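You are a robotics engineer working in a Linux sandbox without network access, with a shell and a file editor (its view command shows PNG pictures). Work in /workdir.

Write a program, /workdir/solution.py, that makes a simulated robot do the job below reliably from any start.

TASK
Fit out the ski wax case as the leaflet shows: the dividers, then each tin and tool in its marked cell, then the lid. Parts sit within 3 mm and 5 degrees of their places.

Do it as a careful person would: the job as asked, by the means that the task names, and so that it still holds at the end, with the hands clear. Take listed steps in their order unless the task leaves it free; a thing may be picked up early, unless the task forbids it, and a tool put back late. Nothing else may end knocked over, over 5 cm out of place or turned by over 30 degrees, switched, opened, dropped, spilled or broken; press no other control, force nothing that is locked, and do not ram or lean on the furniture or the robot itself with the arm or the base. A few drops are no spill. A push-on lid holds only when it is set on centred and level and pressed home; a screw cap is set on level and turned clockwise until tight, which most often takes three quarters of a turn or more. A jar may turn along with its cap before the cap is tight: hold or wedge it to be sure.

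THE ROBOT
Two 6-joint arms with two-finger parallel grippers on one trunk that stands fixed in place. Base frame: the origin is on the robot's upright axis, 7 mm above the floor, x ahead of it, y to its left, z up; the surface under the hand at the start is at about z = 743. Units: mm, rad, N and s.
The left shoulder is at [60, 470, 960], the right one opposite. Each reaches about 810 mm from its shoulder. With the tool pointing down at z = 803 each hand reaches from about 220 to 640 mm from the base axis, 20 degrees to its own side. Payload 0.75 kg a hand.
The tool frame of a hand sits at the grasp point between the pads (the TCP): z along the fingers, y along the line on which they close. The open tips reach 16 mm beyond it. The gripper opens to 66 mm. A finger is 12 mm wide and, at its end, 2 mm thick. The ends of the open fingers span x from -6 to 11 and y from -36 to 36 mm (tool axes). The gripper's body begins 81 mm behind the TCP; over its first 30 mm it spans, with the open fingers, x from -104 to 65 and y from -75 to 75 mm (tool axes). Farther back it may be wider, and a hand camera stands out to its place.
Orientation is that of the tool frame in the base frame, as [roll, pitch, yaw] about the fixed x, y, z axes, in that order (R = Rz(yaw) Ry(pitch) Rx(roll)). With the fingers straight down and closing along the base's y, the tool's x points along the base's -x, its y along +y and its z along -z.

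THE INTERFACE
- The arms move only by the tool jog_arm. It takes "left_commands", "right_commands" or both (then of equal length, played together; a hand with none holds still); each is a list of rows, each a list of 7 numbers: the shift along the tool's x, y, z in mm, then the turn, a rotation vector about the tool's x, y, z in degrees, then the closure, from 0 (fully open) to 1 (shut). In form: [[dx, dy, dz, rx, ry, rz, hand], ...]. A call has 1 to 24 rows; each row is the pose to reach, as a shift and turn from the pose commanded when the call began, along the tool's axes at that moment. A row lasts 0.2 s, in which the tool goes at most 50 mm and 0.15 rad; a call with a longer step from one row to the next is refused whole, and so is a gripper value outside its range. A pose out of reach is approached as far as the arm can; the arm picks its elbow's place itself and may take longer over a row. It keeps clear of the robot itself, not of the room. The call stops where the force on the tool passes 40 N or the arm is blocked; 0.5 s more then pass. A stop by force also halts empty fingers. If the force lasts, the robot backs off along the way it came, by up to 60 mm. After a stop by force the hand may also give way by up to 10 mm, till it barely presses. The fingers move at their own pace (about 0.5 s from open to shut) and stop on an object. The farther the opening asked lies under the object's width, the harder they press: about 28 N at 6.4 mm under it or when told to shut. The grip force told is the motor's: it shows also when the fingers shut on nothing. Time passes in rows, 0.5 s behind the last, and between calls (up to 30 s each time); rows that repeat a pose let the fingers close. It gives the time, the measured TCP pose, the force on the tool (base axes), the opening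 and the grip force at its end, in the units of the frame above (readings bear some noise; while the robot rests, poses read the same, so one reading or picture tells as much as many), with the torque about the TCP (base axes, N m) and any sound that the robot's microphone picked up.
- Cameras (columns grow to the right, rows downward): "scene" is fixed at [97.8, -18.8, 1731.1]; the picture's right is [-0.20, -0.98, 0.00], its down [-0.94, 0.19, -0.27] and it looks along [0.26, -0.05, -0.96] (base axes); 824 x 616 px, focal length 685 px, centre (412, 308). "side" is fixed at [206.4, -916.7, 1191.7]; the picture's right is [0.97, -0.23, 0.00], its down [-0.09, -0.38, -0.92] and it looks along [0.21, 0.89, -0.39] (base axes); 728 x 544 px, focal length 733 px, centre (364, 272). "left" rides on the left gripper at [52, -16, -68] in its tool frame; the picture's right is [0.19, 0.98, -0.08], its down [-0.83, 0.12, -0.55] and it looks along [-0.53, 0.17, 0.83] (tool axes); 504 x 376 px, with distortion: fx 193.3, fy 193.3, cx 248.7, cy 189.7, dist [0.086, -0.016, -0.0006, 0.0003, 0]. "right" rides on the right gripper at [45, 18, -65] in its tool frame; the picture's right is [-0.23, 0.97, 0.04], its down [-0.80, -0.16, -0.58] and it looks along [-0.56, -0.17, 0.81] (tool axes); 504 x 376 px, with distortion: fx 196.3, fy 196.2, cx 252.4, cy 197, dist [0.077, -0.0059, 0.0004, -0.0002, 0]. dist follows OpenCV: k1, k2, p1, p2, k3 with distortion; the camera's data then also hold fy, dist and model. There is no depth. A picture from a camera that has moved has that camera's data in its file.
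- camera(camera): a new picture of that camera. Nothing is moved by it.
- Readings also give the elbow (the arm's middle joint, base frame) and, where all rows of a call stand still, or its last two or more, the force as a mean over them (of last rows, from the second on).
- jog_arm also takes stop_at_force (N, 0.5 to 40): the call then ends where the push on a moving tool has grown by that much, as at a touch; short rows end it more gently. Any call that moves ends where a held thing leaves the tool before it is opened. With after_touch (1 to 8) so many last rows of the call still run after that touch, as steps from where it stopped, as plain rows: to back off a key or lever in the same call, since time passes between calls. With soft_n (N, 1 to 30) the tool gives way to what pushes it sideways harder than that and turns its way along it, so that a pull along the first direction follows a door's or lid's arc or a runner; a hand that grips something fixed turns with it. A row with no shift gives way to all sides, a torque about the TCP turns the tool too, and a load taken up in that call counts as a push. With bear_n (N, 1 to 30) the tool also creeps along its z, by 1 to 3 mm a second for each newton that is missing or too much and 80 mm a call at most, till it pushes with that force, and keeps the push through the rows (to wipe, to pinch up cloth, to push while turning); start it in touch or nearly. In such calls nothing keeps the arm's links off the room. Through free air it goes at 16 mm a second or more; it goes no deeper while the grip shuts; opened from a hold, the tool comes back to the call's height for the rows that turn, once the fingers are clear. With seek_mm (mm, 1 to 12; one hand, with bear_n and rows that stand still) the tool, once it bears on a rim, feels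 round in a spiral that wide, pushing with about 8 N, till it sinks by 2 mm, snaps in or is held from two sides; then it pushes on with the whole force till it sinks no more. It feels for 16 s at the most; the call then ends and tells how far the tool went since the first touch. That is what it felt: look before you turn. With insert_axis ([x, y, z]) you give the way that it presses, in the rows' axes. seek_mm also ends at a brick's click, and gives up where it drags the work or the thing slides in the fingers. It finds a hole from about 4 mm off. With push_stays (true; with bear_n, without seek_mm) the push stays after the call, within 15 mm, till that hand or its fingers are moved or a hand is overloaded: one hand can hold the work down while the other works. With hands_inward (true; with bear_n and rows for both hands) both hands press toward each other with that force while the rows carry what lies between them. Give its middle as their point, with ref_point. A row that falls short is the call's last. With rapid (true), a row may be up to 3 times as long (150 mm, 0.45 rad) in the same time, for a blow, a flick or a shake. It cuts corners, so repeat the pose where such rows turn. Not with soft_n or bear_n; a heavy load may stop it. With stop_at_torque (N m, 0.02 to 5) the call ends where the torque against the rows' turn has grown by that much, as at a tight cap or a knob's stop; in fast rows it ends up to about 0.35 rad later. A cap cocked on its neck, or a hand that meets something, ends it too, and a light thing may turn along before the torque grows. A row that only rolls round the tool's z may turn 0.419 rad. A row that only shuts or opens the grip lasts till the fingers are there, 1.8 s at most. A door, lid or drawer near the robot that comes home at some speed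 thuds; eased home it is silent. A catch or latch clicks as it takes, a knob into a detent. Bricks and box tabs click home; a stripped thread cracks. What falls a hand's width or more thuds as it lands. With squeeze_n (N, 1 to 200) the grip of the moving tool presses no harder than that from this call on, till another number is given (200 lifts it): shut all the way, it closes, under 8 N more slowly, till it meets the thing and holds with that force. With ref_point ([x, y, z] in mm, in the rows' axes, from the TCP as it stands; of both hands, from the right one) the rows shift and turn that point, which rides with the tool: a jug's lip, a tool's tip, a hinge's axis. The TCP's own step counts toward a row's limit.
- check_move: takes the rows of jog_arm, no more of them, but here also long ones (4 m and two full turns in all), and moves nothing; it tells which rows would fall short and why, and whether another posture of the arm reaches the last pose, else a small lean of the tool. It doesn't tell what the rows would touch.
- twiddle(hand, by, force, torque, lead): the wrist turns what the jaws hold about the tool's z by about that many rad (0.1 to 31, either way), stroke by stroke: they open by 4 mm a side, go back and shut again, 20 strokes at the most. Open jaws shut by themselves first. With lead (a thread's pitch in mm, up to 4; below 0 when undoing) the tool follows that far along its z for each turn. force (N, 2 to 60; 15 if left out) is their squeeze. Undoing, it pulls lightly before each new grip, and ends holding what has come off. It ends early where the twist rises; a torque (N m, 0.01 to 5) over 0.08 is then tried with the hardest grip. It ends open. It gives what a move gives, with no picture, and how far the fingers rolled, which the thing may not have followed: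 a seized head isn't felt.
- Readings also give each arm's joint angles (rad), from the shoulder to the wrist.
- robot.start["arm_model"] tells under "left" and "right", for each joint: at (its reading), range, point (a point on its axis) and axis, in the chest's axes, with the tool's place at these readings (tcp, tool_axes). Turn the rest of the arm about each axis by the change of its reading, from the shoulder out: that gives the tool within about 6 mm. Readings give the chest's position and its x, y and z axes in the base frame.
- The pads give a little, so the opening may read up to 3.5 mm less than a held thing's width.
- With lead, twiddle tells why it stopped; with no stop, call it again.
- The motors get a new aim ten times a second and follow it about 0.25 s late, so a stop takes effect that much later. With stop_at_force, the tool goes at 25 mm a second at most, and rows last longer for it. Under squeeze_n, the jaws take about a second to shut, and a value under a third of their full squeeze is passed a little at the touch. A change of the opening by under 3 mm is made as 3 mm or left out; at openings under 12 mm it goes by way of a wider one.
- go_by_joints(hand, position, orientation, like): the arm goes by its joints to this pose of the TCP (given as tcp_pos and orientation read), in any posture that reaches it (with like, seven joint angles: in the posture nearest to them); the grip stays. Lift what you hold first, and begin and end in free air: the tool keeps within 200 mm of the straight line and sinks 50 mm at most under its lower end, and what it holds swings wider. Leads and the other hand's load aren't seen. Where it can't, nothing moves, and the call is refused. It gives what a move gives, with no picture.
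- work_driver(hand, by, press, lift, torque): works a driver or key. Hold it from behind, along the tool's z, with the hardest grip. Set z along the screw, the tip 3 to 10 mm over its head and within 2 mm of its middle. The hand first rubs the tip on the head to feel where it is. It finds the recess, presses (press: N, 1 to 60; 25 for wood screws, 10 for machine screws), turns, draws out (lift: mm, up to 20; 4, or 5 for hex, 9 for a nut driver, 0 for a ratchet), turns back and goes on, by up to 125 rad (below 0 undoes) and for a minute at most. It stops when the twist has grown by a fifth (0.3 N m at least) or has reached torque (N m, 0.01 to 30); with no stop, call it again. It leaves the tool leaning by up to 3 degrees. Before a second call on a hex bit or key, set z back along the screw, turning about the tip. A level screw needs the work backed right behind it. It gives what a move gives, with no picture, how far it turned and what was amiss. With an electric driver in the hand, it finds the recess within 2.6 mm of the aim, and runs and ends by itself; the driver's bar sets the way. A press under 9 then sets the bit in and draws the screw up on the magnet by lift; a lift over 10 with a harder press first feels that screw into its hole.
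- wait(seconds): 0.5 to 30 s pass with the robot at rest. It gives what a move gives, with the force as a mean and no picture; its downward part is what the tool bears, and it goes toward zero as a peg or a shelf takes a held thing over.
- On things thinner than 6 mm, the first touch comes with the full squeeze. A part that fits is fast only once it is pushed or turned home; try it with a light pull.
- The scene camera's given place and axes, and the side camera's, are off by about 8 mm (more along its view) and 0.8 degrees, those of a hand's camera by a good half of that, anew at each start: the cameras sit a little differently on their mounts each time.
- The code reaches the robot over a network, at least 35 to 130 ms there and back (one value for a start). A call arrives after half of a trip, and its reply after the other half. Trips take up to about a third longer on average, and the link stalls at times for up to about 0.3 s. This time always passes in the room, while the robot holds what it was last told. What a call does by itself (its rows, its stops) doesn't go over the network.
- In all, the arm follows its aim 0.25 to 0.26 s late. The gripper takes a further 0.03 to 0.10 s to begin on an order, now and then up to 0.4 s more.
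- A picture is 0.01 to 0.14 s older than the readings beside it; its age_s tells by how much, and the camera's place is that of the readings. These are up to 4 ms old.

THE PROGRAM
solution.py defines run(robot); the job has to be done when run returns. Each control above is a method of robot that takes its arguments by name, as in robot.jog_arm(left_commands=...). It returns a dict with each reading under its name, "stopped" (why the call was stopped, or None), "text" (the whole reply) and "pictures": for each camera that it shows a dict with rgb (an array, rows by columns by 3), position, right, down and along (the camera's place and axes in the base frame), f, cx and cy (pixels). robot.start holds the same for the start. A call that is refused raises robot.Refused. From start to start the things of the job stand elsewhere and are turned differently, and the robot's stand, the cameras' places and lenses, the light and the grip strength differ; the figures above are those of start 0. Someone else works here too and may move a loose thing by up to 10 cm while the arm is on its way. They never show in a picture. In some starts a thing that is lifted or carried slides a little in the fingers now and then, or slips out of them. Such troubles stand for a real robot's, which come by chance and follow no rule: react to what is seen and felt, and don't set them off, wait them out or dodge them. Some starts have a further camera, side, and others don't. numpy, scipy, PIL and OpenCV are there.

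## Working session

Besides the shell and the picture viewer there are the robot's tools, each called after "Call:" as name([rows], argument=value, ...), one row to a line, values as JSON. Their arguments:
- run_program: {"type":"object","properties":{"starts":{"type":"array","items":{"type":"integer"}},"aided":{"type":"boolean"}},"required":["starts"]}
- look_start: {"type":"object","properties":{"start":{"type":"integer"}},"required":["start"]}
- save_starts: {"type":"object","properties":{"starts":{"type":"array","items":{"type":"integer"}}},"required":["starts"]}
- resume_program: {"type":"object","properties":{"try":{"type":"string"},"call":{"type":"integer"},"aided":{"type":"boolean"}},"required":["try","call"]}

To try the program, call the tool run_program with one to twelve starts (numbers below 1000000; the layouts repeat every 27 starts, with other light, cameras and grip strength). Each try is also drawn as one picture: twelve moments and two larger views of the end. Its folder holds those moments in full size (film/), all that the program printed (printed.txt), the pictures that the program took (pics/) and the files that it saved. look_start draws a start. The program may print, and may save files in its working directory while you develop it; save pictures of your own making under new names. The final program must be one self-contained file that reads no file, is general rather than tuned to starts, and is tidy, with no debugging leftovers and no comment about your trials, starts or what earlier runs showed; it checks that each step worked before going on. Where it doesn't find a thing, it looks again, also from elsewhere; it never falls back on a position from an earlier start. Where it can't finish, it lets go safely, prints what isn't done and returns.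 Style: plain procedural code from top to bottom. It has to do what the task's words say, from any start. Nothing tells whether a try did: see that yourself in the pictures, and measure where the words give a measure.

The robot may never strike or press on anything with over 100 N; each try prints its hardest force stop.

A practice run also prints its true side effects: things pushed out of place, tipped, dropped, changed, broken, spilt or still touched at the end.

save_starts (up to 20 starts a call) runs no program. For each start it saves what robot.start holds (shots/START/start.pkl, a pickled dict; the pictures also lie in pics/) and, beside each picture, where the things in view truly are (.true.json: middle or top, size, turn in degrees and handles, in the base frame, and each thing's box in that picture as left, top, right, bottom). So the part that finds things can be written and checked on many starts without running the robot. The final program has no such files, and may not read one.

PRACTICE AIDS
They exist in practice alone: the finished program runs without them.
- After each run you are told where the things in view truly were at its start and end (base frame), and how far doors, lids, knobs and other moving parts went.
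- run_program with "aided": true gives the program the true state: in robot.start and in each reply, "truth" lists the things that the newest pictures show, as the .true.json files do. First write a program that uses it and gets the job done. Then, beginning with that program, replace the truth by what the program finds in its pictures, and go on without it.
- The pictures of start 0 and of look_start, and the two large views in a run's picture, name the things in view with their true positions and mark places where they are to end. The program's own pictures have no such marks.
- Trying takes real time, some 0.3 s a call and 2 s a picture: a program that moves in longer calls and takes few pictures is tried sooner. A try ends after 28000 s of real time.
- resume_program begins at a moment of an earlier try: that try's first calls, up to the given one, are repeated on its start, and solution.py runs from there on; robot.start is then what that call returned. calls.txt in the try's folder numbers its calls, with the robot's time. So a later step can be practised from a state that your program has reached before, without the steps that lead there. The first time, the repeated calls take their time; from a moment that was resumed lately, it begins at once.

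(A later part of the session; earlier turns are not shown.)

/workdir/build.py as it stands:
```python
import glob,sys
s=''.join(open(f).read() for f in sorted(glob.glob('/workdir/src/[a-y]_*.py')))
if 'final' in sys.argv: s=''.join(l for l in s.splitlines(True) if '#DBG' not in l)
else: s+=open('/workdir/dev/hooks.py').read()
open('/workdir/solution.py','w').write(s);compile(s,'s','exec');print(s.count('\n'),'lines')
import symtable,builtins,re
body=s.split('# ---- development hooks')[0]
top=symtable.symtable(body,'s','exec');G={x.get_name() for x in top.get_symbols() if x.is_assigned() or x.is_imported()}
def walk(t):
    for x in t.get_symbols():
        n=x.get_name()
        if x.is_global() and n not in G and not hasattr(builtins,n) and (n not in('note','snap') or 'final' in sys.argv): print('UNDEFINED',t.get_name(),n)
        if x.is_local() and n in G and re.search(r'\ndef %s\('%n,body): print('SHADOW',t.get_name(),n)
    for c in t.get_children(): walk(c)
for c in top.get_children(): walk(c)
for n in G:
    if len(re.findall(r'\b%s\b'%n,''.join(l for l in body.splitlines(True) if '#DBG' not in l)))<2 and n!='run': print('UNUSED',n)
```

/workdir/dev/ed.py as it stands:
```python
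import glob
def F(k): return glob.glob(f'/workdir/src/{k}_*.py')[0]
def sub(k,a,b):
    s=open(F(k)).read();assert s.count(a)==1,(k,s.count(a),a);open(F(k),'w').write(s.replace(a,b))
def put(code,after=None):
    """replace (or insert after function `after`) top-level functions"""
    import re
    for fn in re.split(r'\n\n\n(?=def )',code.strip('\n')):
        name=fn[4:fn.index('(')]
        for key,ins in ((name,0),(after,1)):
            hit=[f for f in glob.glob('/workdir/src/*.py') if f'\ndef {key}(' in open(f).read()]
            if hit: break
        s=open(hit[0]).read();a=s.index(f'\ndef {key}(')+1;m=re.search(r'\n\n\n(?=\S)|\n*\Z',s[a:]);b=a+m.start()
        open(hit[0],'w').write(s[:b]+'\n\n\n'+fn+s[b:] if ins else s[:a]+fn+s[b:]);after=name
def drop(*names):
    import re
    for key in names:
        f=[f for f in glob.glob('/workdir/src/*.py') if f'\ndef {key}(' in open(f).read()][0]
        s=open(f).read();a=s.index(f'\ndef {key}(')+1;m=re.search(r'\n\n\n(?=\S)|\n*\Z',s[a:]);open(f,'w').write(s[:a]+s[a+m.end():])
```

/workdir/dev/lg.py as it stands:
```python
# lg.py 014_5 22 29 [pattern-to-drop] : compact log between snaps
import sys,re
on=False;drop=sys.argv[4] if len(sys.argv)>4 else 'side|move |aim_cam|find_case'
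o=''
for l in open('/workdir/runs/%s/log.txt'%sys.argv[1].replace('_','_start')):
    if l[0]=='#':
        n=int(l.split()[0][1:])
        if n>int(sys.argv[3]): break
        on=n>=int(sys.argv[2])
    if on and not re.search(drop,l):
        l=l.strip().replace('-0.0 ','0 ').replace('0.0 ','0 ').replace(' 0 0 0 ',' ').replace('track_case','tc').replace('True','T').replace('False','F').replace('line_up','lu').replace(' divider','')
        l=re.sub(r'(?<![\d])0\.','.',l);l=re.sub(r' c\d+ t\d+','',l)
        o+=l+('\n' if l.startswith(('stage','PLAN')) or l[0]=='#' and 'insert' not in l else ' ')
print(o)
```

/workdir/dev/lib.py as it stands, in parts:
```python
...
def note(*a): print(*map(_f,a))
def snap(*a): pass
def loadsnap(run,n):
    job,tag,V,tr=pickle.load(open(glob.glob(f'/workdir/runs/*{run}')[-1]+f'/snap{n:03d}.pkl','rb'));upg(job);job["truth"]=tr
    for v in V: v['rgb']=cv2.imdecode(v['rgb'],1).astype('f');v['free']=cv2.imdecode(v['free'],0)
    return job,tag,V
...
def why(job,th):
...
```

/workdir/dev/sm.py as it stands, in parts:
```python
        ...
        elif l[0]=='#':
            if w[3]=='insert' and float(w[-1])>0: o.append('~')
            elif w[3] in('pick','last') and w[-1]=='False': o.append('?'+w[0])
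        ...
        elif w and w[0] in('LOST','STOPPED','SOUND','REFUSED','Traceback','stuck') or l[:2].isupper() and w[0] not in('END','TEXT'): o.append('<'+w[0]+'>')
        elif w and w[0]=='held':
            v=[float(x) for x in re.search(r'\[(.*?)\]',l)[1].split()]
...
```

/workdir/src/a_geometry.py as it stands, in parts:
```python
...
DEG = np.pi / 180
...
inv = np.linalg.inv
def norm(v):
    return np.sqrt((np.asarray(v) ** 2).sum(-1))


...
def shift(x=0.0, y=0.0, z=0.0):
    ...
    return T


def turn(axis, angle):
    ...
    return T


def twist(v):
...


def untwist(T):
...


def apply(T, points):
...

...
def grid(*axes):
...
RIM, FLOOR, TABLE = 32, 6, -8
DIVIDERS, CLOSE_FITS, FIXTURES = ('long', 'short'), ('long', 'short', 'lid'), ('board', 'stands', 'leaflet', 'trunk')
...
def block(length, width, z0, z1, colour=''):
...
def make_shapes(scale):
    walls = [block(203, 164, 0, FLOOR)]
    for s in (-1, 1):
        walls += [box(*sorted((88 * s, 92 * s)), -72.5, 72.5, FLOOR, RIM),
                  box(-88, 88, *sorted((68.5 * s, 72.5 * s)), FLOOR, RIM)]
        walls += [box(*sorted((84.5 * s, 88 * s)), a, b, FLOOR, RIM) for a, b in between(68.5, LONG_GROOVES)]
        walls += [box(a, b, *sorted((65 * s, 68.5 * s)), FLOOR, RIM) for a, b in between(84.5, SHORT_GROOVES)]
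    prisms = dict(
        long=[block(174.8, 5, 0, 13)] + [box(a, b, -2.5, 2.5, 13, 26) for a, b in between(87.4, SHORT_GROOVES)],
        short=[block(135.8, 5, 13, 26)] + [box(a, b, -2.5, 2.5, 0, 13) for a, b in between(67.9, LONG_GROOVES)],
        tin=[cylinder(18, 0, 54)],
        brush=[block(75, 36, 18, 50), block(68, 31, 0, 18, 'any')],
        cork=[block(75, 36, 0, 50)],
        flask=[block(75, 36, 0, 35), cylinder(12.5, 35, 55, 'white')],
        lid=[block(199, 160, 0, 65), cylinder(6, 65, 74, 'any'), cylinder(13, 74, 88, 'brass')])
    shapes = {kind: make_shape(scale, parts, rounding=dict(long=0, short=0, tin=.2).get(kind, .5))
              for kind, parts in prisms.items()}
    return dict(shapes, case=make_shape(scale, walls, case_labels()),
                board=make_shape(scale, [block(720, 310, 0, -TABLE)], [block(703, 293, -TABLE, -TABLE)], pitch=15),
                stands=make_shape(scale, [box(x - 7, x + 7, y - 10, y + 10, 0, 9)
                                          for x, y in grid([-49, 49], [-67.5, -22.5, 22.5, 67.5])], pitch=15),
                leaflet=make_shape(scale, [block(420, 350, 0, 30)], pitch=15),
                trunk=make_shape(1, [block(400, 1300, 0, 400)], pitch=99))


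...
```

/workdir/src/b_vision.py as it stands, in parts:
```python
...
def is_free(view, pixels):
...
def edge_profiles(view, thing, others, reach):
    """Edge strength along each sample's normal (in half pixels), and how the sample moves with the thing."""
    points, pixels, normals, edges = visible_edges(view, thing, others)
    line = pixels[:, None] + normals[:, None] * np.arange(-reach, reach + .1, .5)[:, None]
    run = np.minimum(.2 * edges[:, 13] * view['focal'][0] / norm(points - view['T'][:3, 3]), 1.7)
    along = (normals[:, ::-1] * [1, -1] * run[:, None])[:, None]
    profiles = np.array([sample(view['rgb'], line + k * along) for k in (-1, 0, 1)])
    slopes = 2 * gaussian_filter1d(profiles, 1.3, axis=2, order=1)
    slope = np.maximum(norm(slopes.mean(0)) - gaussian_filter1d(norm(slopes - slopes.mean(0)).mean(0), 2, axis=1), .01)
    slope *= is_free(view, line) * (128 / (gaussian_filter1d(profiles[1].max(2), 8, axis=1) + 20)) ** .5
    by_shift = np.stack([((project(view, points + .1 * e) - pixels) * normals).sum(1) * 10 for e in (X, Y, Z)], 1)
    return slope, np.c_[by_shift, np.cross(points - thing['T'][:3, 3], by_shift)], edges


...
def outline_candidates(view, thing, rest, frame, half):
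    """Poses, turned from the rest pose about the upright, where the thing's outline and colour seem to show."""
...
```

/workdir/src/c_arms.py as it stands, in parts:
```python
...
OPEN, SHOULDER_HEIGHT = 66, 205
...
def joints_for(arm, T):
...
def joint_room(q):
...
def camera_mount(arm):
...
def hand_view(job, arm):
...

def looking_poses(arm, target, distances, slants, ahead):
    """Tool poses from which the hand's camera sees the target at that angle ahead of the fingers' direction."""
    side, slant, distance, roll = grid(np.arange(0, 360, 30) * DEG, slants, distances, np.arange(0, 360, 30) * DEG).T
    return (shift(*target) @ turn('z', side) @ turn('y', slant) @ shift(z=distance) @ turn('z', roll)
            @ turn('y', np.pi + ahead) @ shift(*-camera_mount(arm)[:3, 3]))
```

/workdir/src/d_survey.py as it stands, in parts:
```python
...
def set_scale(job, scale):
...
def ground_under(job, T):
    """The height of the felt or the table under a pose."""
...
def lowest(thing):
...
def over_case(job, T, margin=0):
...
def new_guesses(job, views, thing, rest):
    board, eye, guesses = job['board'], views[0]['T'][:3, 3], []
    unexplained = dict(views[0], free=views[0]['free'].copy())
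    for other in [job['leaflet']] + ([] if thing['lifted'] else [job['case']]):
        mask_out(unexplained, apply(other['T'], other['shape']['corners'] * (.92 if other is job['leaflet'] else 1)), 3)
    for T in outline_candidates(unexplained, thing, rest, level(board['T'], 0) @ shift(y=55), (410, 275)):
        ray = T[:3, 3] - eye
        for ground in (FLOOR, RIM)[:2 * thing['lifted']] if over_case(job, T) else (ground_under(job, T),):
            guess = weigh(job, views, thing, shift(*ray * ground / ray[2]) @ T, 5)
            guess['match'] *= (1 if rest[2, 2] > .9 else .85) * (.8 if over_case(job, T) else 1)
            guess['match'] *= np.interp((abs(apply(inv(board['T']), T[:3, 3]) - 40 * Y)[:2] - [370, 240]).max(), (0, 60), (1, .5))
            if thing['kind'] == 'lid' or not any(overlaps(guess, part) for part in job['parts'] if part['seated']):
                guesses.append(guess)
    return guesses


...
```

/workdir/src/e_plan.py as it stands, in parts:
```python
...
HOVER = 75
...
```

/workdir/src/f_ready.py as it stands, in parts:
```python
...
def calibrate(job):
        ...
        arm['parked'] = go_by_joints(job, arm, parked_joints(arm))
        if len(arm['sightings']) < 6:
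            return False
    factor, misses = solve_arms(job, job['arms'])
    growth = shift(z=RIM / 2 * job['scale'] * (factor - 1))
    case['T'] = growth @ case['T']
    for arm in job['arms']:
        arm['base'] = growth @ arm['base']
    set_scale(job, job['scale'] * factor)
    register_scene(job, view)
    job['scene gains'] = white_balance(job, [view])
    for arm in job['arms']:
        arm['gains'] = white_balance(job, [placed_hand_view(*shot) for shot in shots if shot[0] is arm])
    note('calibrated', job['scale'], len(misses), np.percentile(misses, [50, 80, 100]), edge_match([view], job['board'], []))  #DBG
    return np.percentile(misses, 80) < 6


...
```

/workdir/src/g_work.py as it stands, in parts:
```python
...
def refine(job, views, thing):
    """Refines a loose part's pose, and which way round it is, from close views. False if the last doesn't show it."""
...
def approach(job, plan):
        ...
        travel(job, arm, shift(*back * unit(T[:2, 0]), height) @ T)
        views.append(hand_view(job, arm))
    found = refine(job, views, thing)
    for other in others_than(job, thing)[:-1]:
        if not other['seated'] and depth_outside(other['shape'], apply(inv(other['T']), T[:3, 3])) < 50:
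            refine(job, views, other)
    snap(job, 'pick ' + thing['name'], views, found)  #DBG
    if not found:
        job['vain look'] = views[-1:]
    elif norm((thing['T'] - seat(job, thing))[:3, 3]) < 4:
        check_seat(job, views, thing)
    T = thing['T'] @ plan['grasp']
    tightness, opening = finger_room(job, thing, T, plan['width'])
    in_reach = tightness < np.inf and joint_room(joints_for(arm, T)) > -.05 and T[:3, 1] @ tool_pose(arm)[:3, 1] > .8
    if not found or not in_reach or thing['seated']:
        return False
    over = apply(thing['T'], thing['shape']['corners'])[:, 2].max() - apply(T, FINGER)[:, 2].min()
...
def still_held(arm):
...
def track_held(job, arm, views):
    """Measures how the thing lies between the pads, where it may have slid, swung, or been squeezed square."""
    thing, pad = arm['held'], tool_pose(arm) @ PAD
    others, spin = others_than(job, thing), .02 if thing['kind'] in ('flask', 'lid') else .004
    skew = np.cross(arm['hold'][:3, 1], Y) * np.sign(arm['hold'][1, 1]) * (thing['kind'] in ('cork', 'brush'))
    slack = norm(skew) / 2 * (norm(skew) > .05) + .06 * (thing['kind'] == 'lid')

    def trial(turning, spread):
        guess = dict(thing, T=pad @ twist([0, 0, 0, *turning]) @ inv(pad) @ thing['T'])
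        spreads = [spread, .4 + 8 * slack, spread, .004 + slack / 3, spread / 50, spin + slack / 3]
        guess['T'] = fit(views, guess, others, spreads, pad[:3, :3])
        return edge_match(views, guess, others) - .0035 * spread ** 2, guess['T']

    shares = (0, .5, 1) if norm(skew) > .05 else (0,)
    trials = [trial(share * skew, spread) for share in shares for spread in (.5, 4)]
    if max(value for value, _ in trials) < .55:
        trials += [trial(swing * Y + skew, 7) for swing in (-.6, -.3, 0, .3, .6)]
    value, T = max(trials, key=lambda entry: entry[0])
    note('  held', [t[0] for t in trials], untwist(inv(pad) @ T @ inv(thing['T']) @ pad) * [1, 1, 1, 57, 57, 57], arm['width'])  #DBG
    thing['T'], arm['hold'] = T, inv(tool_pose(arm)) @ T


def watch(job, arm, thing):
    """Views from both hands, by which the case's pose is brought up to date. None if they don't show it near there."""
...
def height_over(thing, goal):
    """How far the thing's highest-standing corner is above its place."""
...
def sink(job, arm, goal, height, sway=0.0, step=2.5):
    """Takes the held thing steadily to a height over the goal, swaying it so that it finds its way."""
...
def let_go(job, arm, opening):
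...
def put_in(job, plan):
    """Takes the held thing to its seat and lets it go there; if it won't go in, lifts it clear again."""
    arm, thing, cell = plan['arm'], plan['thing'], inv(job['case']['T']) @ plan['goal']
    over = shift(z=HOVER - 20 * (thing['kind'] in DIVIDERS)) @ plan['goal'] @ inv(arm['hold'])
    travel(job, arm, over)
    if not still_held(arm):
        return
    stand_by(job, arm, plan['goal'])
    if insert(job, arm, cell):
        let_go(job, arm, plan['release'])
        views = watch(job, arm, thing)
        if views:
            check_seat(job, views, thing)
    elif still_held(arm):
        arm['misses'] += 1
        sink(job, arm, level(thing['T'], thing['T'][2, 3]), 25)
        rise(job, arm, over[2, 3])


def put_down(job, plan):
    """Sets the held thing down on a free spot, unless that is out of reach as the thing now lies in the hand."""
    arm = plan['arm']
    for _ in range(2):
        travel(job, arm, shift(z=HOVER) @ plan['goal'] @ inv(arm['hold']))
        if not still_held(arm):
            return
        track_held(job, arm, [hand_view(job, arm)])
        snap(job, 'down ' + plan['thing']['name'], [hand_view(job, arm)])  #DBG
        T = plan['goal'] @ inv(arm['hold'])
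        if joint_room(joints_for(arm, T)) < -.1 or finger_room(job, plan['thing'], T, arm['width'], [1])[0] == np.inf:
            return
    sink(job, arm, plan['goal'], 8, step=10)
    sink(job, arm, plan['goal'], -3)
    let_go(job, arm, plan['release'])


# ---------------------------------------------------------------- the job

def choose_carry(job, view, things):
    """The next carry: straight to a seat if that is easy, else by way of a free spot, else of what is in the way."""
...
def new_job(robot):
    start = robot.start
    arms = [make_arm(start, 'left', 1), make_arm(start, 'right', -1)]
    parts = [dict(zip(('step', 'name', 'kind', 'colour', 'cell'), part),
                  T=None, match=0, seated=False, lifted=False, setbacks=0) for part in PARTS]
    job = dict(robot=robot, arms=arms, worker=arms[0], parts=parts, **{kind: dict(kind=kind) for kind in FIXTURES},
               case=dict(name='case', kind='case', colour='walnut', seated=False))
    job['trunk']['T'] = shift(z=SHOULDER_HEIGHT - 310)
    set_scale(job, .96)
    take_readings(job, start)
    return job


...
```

```bash
cd /workdir/dev && python lg.py 015_4 41 66; cat mock.py
```

```text
#41 pick white tin T
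refine white tin .90 .92 .92 [.1 .1 .2] .57 #42 last look T
gripped 33.70 35.69 [-2.1 -.3 -3.0 0 0 .0] tc T .78 [1.1 -.2 -.0] held (.77 .69) [-.6 -.1 .4 0 -.1 .0] 33.70 #43 insert white tin 75 0 stage 75 74.31 [-.1 .4 74.2 0 -.3 .0] [-.4 1.9 -.8]
tc T .63 [.8 -.3 -.0] held (.77 .74) [-.1 -.1 .1 0 -.2 .0] 33.70 #44 insert white tin 36.78 0 stage 36.78 33.00 [-2.6 -.6 32.9 -.1 .3 -.2] [-1.0 .6 1.2]
tc T .49 [.2 -.3 .1] tc F .77 [-1.1 1.2 -.1] held (.57 .57) [.1 0 -.2 0 -.2 .0] 33.70 #45 insert white tin 19.28 0 stage 19.28 16.98 [-.8 1.0 16.9 .3 .1 .2] [.5 -1.2 .8]
tc T .36 [.6 -.2 .2] tc F .78 [-.9 1.2 -.1] held (.51 .49 .29 .37 .35 .40 .22) [-.1 .1 0 0 -.3 -.0] 33.70 #46 insert white tin -3 0 stage -3 2.23 [1.4 -1.0 1.9 -.2 -1.0 -.1] [-3.4 5.0 6.3]
tc T .36 [.7 .2 .1] tc F .78 [-.4 1.8 -.2] held (.60 .53) [0 -.1 -.0] 33.70 #47 insert white tin -10.00 .50 stage -10.00 2.13 [3.0 -.2 1.8 0 -.9 .0] [-3.6 7.8 12.0]
tc T .46 [2.9 2.0 -.4] tc F .76 [1.6 3.3 -.6] held (.59 .64) [-3.8 .1 .4 0 8.8 .0] 33.70 #48 insert white tin -17.00 1.00 stage -17.00 4.66 [4.7 -1.2 2.2 0 7.1 .5] [-.7 2.5 16.0]
tc T .76 [.2 -.7 .1] #49 placed white tin F (.58 .64) [2.9 0 .7 .3 -1.2 .3] 2.67 .87
#50 survey (.82 .63 .86 .78 .68 .90 .67 .69 .82 .75)
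PLAN (white tin right .55 1 45.69 7.50 .00 [0 0 11.8])
refine white tin .84 .91 .95 [-.5 -.9 2.0] 7.88 #51 pick white tin T
refine white tin .84 .91 .93 [.1 .3 -.9] 6.96 #52 last look T
gripped 33.70 35.69 [.3 .3 .5 0 0 -.0] tc T .82 [-.1 .1 .1] held (.90 .85) [-.2 .3 0 0 .2 -.0] 33.70 #53 insert white tin 75 0 stage 75 73.39 [-.1 .2 73.3 -.2 .4 .1] [-2.9 -4.6 -.9]
tc T .73 [.2 .3 .0] held (.87 .76) [-.4 -.1 .5 0 .4 -.0] 33.70 #54 insert white tin 36.78 0 stage 36.78 35.57 [.1 .7 35.4 0 .5 -.3] [.9 1.2 1.1]
tc T .67 [.3 .1 .1] held (.86 .79) [-.2 -.1 .1 0 .2 .0] 33.70 #55 insert white tin 19.28 0 stage 19.28 18.46 [.3 -.3 18.4 -.1 .3 -.0] [1.1 .7 1.7]
tc T .45 [-.3 -.1 -.3] tc F .72 [-.4 .2 -.2] held (.84 .78) [.1 -.1 .0] 33.70 #56 insert white tin -3 0 stage -3 1.74 [1.9 0 1.6 .1 -.5 -.0] [-1.4 -1.0 9.4]
tc T .50 [-.4 .1 -.4] held (.80 .81) [-.5 -.1 -.2 0 2.1 .0] 33.70 #57 insert white tin -10.00 .50 stage -10.00 1.63 [2.5 .6 1.2 .1 1.3 .5] [-5.0 -4.8 18.8]
tc T .56 [-.4 0 .0] held (.86 .67) [.3 -.5 -1.4 0 -.3 -.0] 33.70 #58 insert white tin -17.00 1.00 stage -17.00 .57 [4.0 -.6 .1 -.1 -1.6 -.1] [-7.8 -10.7 21.5]
tc T .78 [.1 -.2 .2] #59 placed white tin F (.75 .87) [3.1 -.7 .5 -.8 -1.7 -.6] 2.89 .88
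#60 survey (.75 .60 .85 .78 .69 .90 .70 .64 .81 .75)
PLAN (white tin right 1.40 1 45.69 7.50 .00 [0 0 11.8])
refine white tin .82 .86 1.00 [-.5 -.4 1.5] 7.39 #61 pick white tin T
#62 placed white tin F (.70 .79) [2.5 -.7 2.0 -.4 -1.7 -.5] 2.86 .84
refine white tin .79 .84 1.00 [-.1 0 -.4] 7.03 #63 last look T
gripped 33.70 35.69 [-1.3 .2 -1.1 0 0 -.0] tc T .81 [-.1 .2 .0] held (.88 .83) [0 .1 .1 0 .2 -.0] 33.70 #64 insert white tin 75 0 stage 75 74.31 [.1 0 74.2 -.1 .2 -.3] [-3.6 -5.2 -1.3]
tc T .68 [.1 .2 .0] held (.84 .75) [-.3 0 .3 0 .3 -.0] 33.70 #65 insert white tin 36.78 0 stage 36.78 35.32 [-.3 -.1 35.2 0 .4 -.2] [.8 1.4 1.4]
tc T .69 [.2 0 .0] held (.79 .70) [-.1 -.1 0 0 .1 .0] 33.70 #66 insert white tin 19.28 0 stage 19.28 18.91 [-.2 .6 18.7 .2 .5 .2] [.5 1.3 .9]
tc T .45 [-.2 .1 -.2] tc F .73 [0 .4 -.2] held (.90 .84) [.1 -.3 -.0] 33.70 
# mock.py START [event ...] : kinematic mock for code-path tests. events: skip=N (first N parts pre-seated) slip=name[:tilt] case=name nudge=name
import os;os.environ['OMP_NUM_THREADS']=os.environ['OPENBLAS_NUM_THREADS']='1'
from scan import *
import lib,colorsys
def rgbof(c):
    if c=='any': return np.array([120,110,100.])
    h,_,s0,s1,v0,v1=COLOURS[c];return 255*np.array(colorsys.hsv_to_rgb(h/360,(s0+s1)/2,(v0+v1)/2+.1))
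class Mock:
    class Refused(Exception): pass
    def __init__(s,n,ev):
        s.w,s.d,s.z0=truejob(n);s.ev=ev;s.t=0;take_readings(s.w,s.d);s.start=s.d;s.rays={}
        s.w['parts']=[p for p in s.w['parts'] if p['T'] is not None]
        for a in s.w['arms']: a['cmd']=a['q']
        for p in s.w['parts'][:int(ev.get('skip',0))]: p['T']=seat(s.w,p);p['seated']=True
    def reply(s):
        r=dict(stopped=None,text='',time=s.t)
        for a in s.w['arms']:
            T=a['shoulder']@forward(a['q']);n=a['name']
            r.update({n+'_tcp_pos':T[:3,3],n+'_orientation':Rotation.from_matrix(T[:3,:3]).as_euler('xyz'),n+'_gripper_width':a['width'],n+'_contact_force':[0,0,0]})
        return r
    def settle(s,p,tilt=None):
        T=p['T'] if tilt is None else shift(*apply(s.w['board']['T'],eval(s.ev.get('at','[-240,-50,0]'))))@turn('z',1.2)@turn(tilt[-1],float(tilt[:-1])*DEG)
        k=abs(T[2,:3]).argmax();u=T[:3,k]*np.sign(T[2,k]);T=nudged(T,[0,0,0,*unit(np.cross(u,Z))*np.arccos(min(u[2],1))]);p['T']=T
        p['T']=shift(z=(FLOOR*s.w['scale'] if over_case(s.w,T) else ground_under(s.w,T))-lowest(p))@T;p['seated']=over_case(s.w,T)
    def step(s,a,q,op):
        sag,play=friction(q);a['cmd']=q;a['q']=np.clip(a['q'],q-sag-play,q-sag+play);s.t+=.2;p=a['held'];T=tool_pose(a);o=other_arm(s.w,a)
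        if p:
            p['T']=T@a['hold'];g=(FLOOR*s.w['scale'] if over_case(s.w,p['T']) else ground_under(s.w,p['T']))
            if s.ev.get('block')==p['colour'] and over_case(s.w,p['T']): g=32
            if lowest(p)<g-.3: a['q']=joints_for(a,shift(z=g-lowest(p))@T);p['T']=tool_pose(a)@a['hold']
            e=s.ev.get('slip','').split(':')
            if e[0]==p['colour'] and lowest(p)>50: s.ev.pop('slip');s.settle(p,e[1] if e[1:] else None);a['held']=None;a['width']=0
            if s.ev.get('case')==p['colour']: s.ev.pop('case');move_case(s.w,nudged(s.w['case']['T'],[-20,35,0,0,0,.15]))
            if op>a['width']+1:
                a['held']=None
                if o['held'] is not p: s.settle(p)
        elif op<1 and a['width']>1:
            for p in s.w['parts']:
                y=np.linspace(-33,33,331);i=depth_outside(p['shape'],apply(inv(p['T'])@T@PAD,y[:,None]*Y))<0
                if i.any(): a.update(held=p,width=np.ptp(y[i])-.8,hold=shift(y=-y[i].mean())@inv(T)@p['T'])
        if not a['held']: a['width']=op
        pts,m=hand_points(a['width']);r=room(s.w,apply(tool_pose(a),pts),0*m,others_than(s.w,a['held']))
        if r<-2.5: lib.note('COLLIDE',a['name'],r)
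    def jog_arm(s,**k):
        A=[a for a in s.w['arms'] if a['name']+'_commands' in k];T0=[forward(a['cmd']) for a in A]
        for rows in zip(*[k[a['name']+'_commands'] for a in A]):
            for a,T,r in zip(A,T0,rows): s.step(a,backward(T@twist(np.r_[r[:3],np.array(r[3:6])*DEG])),66*(1-r[6]))
        return s.reply()
    def go_by_joints(s,hand,position,orientation,like):
        a=s.w['arms'][hand=='right'];s.step(a,backward(inv(a['shoulder'])@read_pose({'_tcp_pos':position,'_orientation':orientation},'')),0 if a['held'] else a['width']);return s.reply()
    def camera(s,camera):
        p=dict(s.d['pictures'][camera])
        if camera in('left','right'): a=s.w['arms'][camera=='right'];T=tool_pose(a)@a['mount']
        else: T=shift(z=-s.z0)@camera_pose(p)
        v=make_view(p,T);H,W=v['free'].shape
        if camera not in s.rays:
            r=(grid(range(H),range(W))[:,::-1]-v['centre'])/v['focal']
            if v['dist'] is not None: r=cv2.undistortPoints(r[None],np.eye(3),np.array(v['dist'],float)).reshape(-1,2)
            s.rays[camera]=np.c_[r,np.ones(len(r))].reshape(H,W,3).astype('f')
        im=np.full((H,W,3),(170,120,90),'f');zb=np.full((H,W),1e9,'f')
        for t in [s.w['board'],s.w['case']]+s.w['parts']:
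            if s.ev.get('hide')==t.get('colour','-') and camera=='scene': continue
            sh=t['shape'];B=inv(t['T'])@T;px=project(v,apply(t['T'],sh['edges'][:,:3]));x0,y0=np.clip(px.min(0)-9,0,9999).astype(int);x1,y1=np.clip(px.max(0)+9,0,9999).astype(int)
            R=s.rays[camera][y0:y1,x0:x1]@B[:3,:3].T.astype('f');I,Zb=im[y0:y1,x0:x1],zb[y0:y1,x0:x1]
            if not R.size: continue
            for i,j in zip(sh['first'],sh['first'][1:]+[len(sh['normals'])]):
                N=sh['normals'][i:j].astype('f');rate=np.tensordot(N,R,(1,2))+1e-9;u=((sh['offsets'][i:j]-N@B[:3,3]).astype('f'))[:,None,None]/rate
                en=np.where(rate<0,u,0);e=en.max(0);hit=(e<np.where(rate>0,u,1e9).min(0))&(e<Zb)&(e>0)
                if not hit.any(): continue
                n=N[en[:,hit].argmax(0)];P=(B[:3,3]+R[hit]*e[hit][:,None]+Z*sh['half'][2])/s.w['scale'];k=sh['first'].index(i)
                c=np.tile(rgbof(dict(brush=[0,'any'],flask=[0,'white'],lid=[0,'any','brass']).get(t['kind'],[0]*99)[k] or t.get('colour','felt')),(len(P),1))
                if t['kind']=='board': c[(abs(P[:,:2])>[351.5,146.5]).any(1)]=(220,190,120)
                if t['kind']=='tin': c[(P[:,2]>53.9)&(abs(P[:,0])<7)&(abs(P[:,1])<2)]=30 if t['colour'] in('white','yellow') else 250
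                if t['kind']=='case' and k==0:
                    for o,_,_,col in case_labels(): c[((P[:,:2]>o[0])&(P[:,:2]<o[2])).all(1)]=rgbof(col)*1.3
                    c*=.8
                I[hit]=c*(.7+n@t['T'][:3,:3].T@[.13,.08,.35])[:,None];Zb[hit]=e[hit]
        p['rgb']=np.clip(cv2.GaussianBlur(im,(0,0),.7)+np.random.randn(H,W,1)*2,0,255).astype('u1');return dict(pictures={camera:p})
if __name__=='__main__':
    ev=dict(a.split('=') for a in sys.argv[2:]);m=Mock(int(sys.argv[1]),ev);d='/workdir/runs/mock_start'+sys.argv[1];os.system('rm -rf '+d);os.makedirs(d);os.chdir(d)
    exec(open('/workdir/dev/hooks.py').read(),lib.__dict__);cal=lib.calibrate
    def c2(job):
        if 'skip' not in ev: return cal(job)
        set_scale(job,m.w['scale'])
        for k in ('case','board','stands','leaflet'): job[k]['T']=m.w[k]['T']
        for a,b in zip(job['arms'],m.w['arms']): a['base']=b['base']
        job['scene pose']=shift(z=-m.z0)@camera_pose(m.d['pictures']['scene']);job['scene gains']=1
        for p in job['parts'][:int(ev['skip'])]: p['T']=seat(job,p);p['seated']=True
        return True
    lib.calibrate=c2;lib.run(m)
    print([(p['name'],round(norm((p['T']-seat(m.w,p))[:3,3]),1),round(p['T'][2,2],1)) for p in m.w['parts'][4:] if norm((p['T']-seat(m.w,p))[:3,3])>2 or p['T'][2,2]<.9])
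```

```bash
cd /workdir && cp -r src src_v31 && cd dev && cat > e1.py <<'EOF'
from ed import *
sub('a',"block(400, 1300, 0, 400)","block(364, 1300, 0, 400)")
sub('g',"    job['trunk']['T'] = shift(z=SHOULDER_HEIGHT - 310)\n","")
sub('f',"""    set_scale(job, job['scale'] * factor)
""","""    set_scale(job, job['scale'] * factor)
    shoulders = [apply(arm['base'], arm['errors'][:3]) for arm in job['arms']]
    job['trunk']['T'] = shift(*np.mean(shoulders, 0) - [60, 0, 320])
""")
sub('b',"""    line = pixels[:, None] + normals[:, None] * np.arange(-reach, reach + .1, .5)[:, None]
    run = np.minimum(""","""    across = pixels[:, None] + normals[:, None] * np.arange(-reach, reach + .1, .5)[:, None]
    spacing = np.minimum(""")
sub('b',"[1, -1] * run[:, None])","[1, -1] * spacing[:, None])")
sub('b',"line + k * along","across + k * along")
sub('b',"is_free(view, line)","is_free(view, across)")
put('''
def looking_poses(arm, target, distances, slants, ahead):
    """Tool poses from which the hand's camera sees the target between the fingers, that far off their direction."""
    around, eye = np.arange(0, 360, 30) * DEG, camera_mount(arm)[:3, 3]
    side, slant, distance, roll = grid(around, slants, distances, around).T
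    return (shift(*target) @ turn('z', side) @ turn('y', slant) @ shift(z=distance) @ turn('z', roll)
            @ turn('y', np.pi + ahead) @ turn('x', -eye[1] / 100) @ shift(*-eye))
''')
sub('d',"""    for T in outline_candidates(unexplained""","""    in_case = [] if not thing['lifted'] else [FLOOR] if thing['kind'] in DIVIDERS and rest[2, 2] > .9 else [FLOOR, RIM]
    for T in outline_candidates(unexplained""")
sub('d',"(FLOOR, RIM)[:2 * thing['lifted']] if over_case(job, T) else (ground_under(job, T),)","in_case if over_case(job, T) else [ground_under(job, T)]")
sub('f',"'vain look'","'close look'")
sub('g',"'vain look'","'close look'")
sub('g',"""    sink(job, arm, plan['goal'], -3)
    let_go(job, arm, plan['release'])
""","""    sink(job, arm, plan['goal'], -3)
    let_go(job, arm, plan['release'])
    job['close look'] = [hand_view(job, arm)]
    refine(job, job['close look'], plan['thing'])
""")
sub('g',"""
    def trial(turning, spread):""","""    sunk = over_case(job, thing['T']) and lowest(thing) < RIM * job['scale'] - 10
    caution = .007 if sunk and thing['kind'] not in DIVIDERS else .0035

    def trial(turning, spread):""")
sub('g',"- .0035 * spread ** 2","- caution * spread ** 2")
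sub('g',"for value, _ in trials) < .55:","for value, _ in trials) < .55 and not sunk:")
put('''
def line_up(job, arm, goal, height, within):
    """Comes down to a height over the goal until the held thing arrives true. Gives the aim that brought it there."""
    thing, aim = arm['held'], goal
    for _ in range(5):
        sink(job, arm, aim, height + 9)
        sink(job, arm, aim, height, step=1)
        miss = untwist(inv(goal) @ thing['T']) * [1, 1, 0, 0, 0, 1]
        note('   line_up', untwist(inv(goal) @ thing['T']) * [1, 1, 1, 57, 57, 57])  #DBG
        if max(abs(miss[0]), abs(miss[1]) + abs(miss[5]) * thing['shape']['half'][0]) < within:
            break
        aim = aim @ twist(-.5 * miss / max(.6 * norm(miss) / within, 1))
    return aim


def measure(job, arm):
    """Looks how the case stands and how the held thing lies in the hand. False if either is lost."""
    views = still_held(arm) and watch(job, arm, arm['held'])
    if views:
        track_held(job, arm, views)
        snap(job, 'insert ' + arm['held']['name'], views)  #DBG
    return bool(views)


def insert(job, arm, cell):
    """Lowers the held thing into its place stage by stage, backing up and swaying it where it catches."""
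    thing, depth = arm['held'], (RIM - FLOOR) * job['scale']
    close_fit, aim, sway = thing['kind'] in CLOSE_FITS, HOVER, 0
    down = 1.5 if close_fit else 4
    for _ in range(20):
        if not measure(job, arm):
            break
        goal = job['case']['T'] @ cell
        height = height_over(thing, goal)
        note('  stage', aim, sway, height, untwist(inv(goal) @ thing['T']) * [1, 1, 1, 57, 57, 57], arm['force'])  #DBG
        if aim < 0 and height < (7 if aim < -15 else down):
            return True
        if aim < depth and height > max(aim + 4, down):
            sway += .5
            sink(job, arm, goal, height + 4)
        elif aim > 0 and height < depth - 5:
            sway = 0
        if sway > 2.5 or joint_room(joints_for(arm, goal @ inv(arm['hold']))) < -.05:
            note('GIVEUP', sway, joints_for(arm, goal @ inv(arm['hold'])))  #DBG
            break
        if aim == HOVER:
            aim = depth + 11
        elif height > depth - 5:
            aim = min(height, depth) - 6.5
            if still_held(arm) and height_over(thing, goal) > depth and (close_fit or sway):
                goal = line_up(job, arm, goal, depth + 2, .6)
        elif aim < 0:
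            aim = -3 - min(14 * sway, 14)
        else:
            aim = -.5 if not close_fit else height - 12 if height > 14 else -3
        sink(job, arm, goal, aim, max(sway - .5, 0), 1 if close_fit else 1.5)
    return False


def centre(job, arm, cell):
    """Lifts the held thing a little and sets it down again until it stands in the middle of its cell."""
    thing = arm['held']
    for limit in (1.1, 1.3, 1.6):
        goal = job['case']['T'] @ cell
        off = (thing['T'] - goal)[:3, 3]
        note('  centre', off)  #DBG
        if thing['kind'] in CLOSE_FITS or norm(off[:2]) < limit:
            break
        line_up(job, arm, goal, max(off[2], 0), .8)
        if not measure(job, arm):
            return False
    return True
''',after='line_up')
sub('g',"    if insert(job, arm, cell):","    if insert(job, arm, cell) and centre(job, arm, cell):")
EOF
python e1.py && sed -i "s/            if w\[3\]=='insert' and float(w\[-1\])>0: o.append('~')/            if 0: pass/; s/        elif w and w\[0\]=='held':/        elif w and w[0]=='stage' and 0<float(w[2])<3.1 and w[3][0]!='[': o.append('~')\n        elif w and w[0]=='held':/" sm.py && grep -n trunk scan.py lib.py prep.py ev*.py; cat scan.py; cd .. && python build.py
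```

```text
lib.py:47:    job.setdefault('trunk',dict(kind='trunk',T=shift(z=-105)))
lib.py:59:                r={o.get('name',o['kind']):(depth_outside(o['shape'],apply(inv(o['T']),P))-m).min() for o in others_than(job,th)+[job['board'],job['stands'],job['leaflet'],job['trunk'],dict(th,T=T,name='self')]}
import os;os.environ['OMP_NUM_THREADS']=os.environ['OPENBLAS_NUM_THREADS']='1'
from lib import *
def truejob(s):
    d=start(s);tr={t['name']:t for t in truth(s)};b=tr['green project board'];k=b['size'][0]/720;c=tr['ski wax case'];z0=c['foot_top_z'][0]
    job=dict(case=dict(name='case',kind='case',colour='walnut',seated=False),board=dict(kind='board'),leaflet=dict(kind='leaflet'),parts=[dict(step=st,name=n,kind=kd,colour=co,cell=ce,T=None,match=0,seated=False,lifted=False) for st,n,kd,co,ce in PARTS],scale=k)
    job['arms']=[make_arm(d,'left',1),make_arm(d,'right',-1)];take_readings(job,d)
    for a in job['arms']: a['base']=shift(z=-z0)@a['shoulder'];a['parked']=True;a['q']=parked_joints(a)
    job['case']['T']=shift(*c['centre'][:2],16*k)@turn('z',c['yaw']*DEG);job['board']['T']=shift(*b['centre'][:2],-4*k)@turn('z',b['yaw']*DEG)
    job['leaflet']['T']=job['board']['T']@shift(0,180,-4)@turn('x',65*DEG)@shift(0,175*k);upg(job)
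    P=trueposes(job,truth(s))
    for p in job['parts']: p['T']=P[p['name']].pop(0)[0] if P[p['name']] else None
    return job,d,z0
def fake(job,d,z0):
    v=make_view(dict(d['pictures']['scene'],rgb=np.full_like(d['pictures']['scene']['rgb'],90)),shift(z=-z0)@camera_pose(d['pictures']['scene']))
    for t in others_than(job,None): mask_out(v,apply(t['T'],t['shape']['corners']),1)
    for x,y in grid([-49,49],[-67.5,-22.5,22.5,67.5])*job['scale']: mask_out(v,apply(job['stands']['T'],grid([x-6,x+6],[y-9,y+9],[-4,4])),1)
    return v
def one(s):
    job,d,z0=truejob(s);o=[]
    for th in job['parts']:
        if th['T'] is not None:
            p=plan_carry(job,th,[seat(job,th)])
            if not p or p['cost']>7: p=plan_carry(job,th,[seat(job,th)],free_stops(job,fake(job,d,z0),th))
            if not p or p['cost']>7 or (2-over_case(job,p['goal']))>1: o.append(th['name'][:3]+':'+('%s%.0f@%d%s%s'%(p['arm']['name'][0],p['cost'],np.arccos(-p['grasp'][2,2])/DEG,'R'*round(abs(p['grasp'][2,1])/.2),'*'*((2-over_case(job,p['goal']))-1)) if p else '-----'))
        th['T']=seat(job,th);th['seated']=True
    return '%d %s'%(s,' '.join(o))
if __name__=='__main__':
    from multiprocessing import Pool
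    print('\n'.join(Pool(2).map(one,[int(a) for a in sys.argv[1:]] or range(27),1)))
1686 lines
SHADOW make_shape centre
```

```bash
cd /workdir/dev && cat > e1.py <<'EOF'
from ed import *
sub('g',"""        elif aim < 0:
            aim = -3 - min(14 * sway, 14)
        else:
            aim = -.5 if not close_fit else height - 12 if height > 14 else -3
""","""        elif close_fit and height > 14:
            aim = height - 12
        else:
            aim = (-3 if close_fit else -.5) - min(14 * sway, 14) * (aim < 0)
""")
sub('g',"(7 if aim < -15 else down)","(7 if aim < -14 else down)")
sub('g',"def centre(job","def centre_in_cell(job")
sub('g',"and centre(job","and centre_in_cell(job")
sub('g',"max(off[2], 0), .8)","max(off[2], 0) - .5, .8)")
EOF
python e1.py; sed -i "s/shift(z=-105)/shift(z=-115)/" lib.py; sed -i "s/for k in ('case','board','stands','leaflet')/for k in ('case','board','stands','leaflet','trunk')/" mock.py; cd ..; python build.py; cd dev; (time python mock.py 44 skip=8) 2>&1 | tail -5; python sm.py mock; python - <<'EOF'
from lib import *
job,tag,V=loadsnap('015_start4',len(glob.glob('/workdir/runs/015_start4/snap*')))
shoulders = [apply(arm['base'], arm['errors'][:3]) for arm in job['arms']]
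job['trunk']['T'] = shift(*np.mean(shoulders, 0) - [60, 0, 320]);print(job['trunk']['T'][:3,3])
th=job['parts'][-2];print(th['name'],th['T'][:3,3]);why(job,th)
p=choose_carry(job,V[0],[th]);print(p and p['cost'])
EOF
```

```text
1686 lines
[]

real	0m34.897s
user	0m32.785s
sys	0m1.609s
0:  fla lid | 77s 0min
44:  red yel cor bru*(20) bru fla{-1,3,-1°} lid | 273s 0min
[  -7.367   -9.274 -107.483]
flask [ 206.735 -396.308   27.264]
    flask start left 0 None
    flask start right 164 (3.05 self 7.50 [0.0 0.0 17.3] 2.14)
    flask seat left 29 (-1.94 brush 37.50 [0.0 0.0 17.3] 3.74)
    flask seat right 363 (3.12 self 0.00 [0.0 0.0 17.3] 0.08)
11.331156953446698
```

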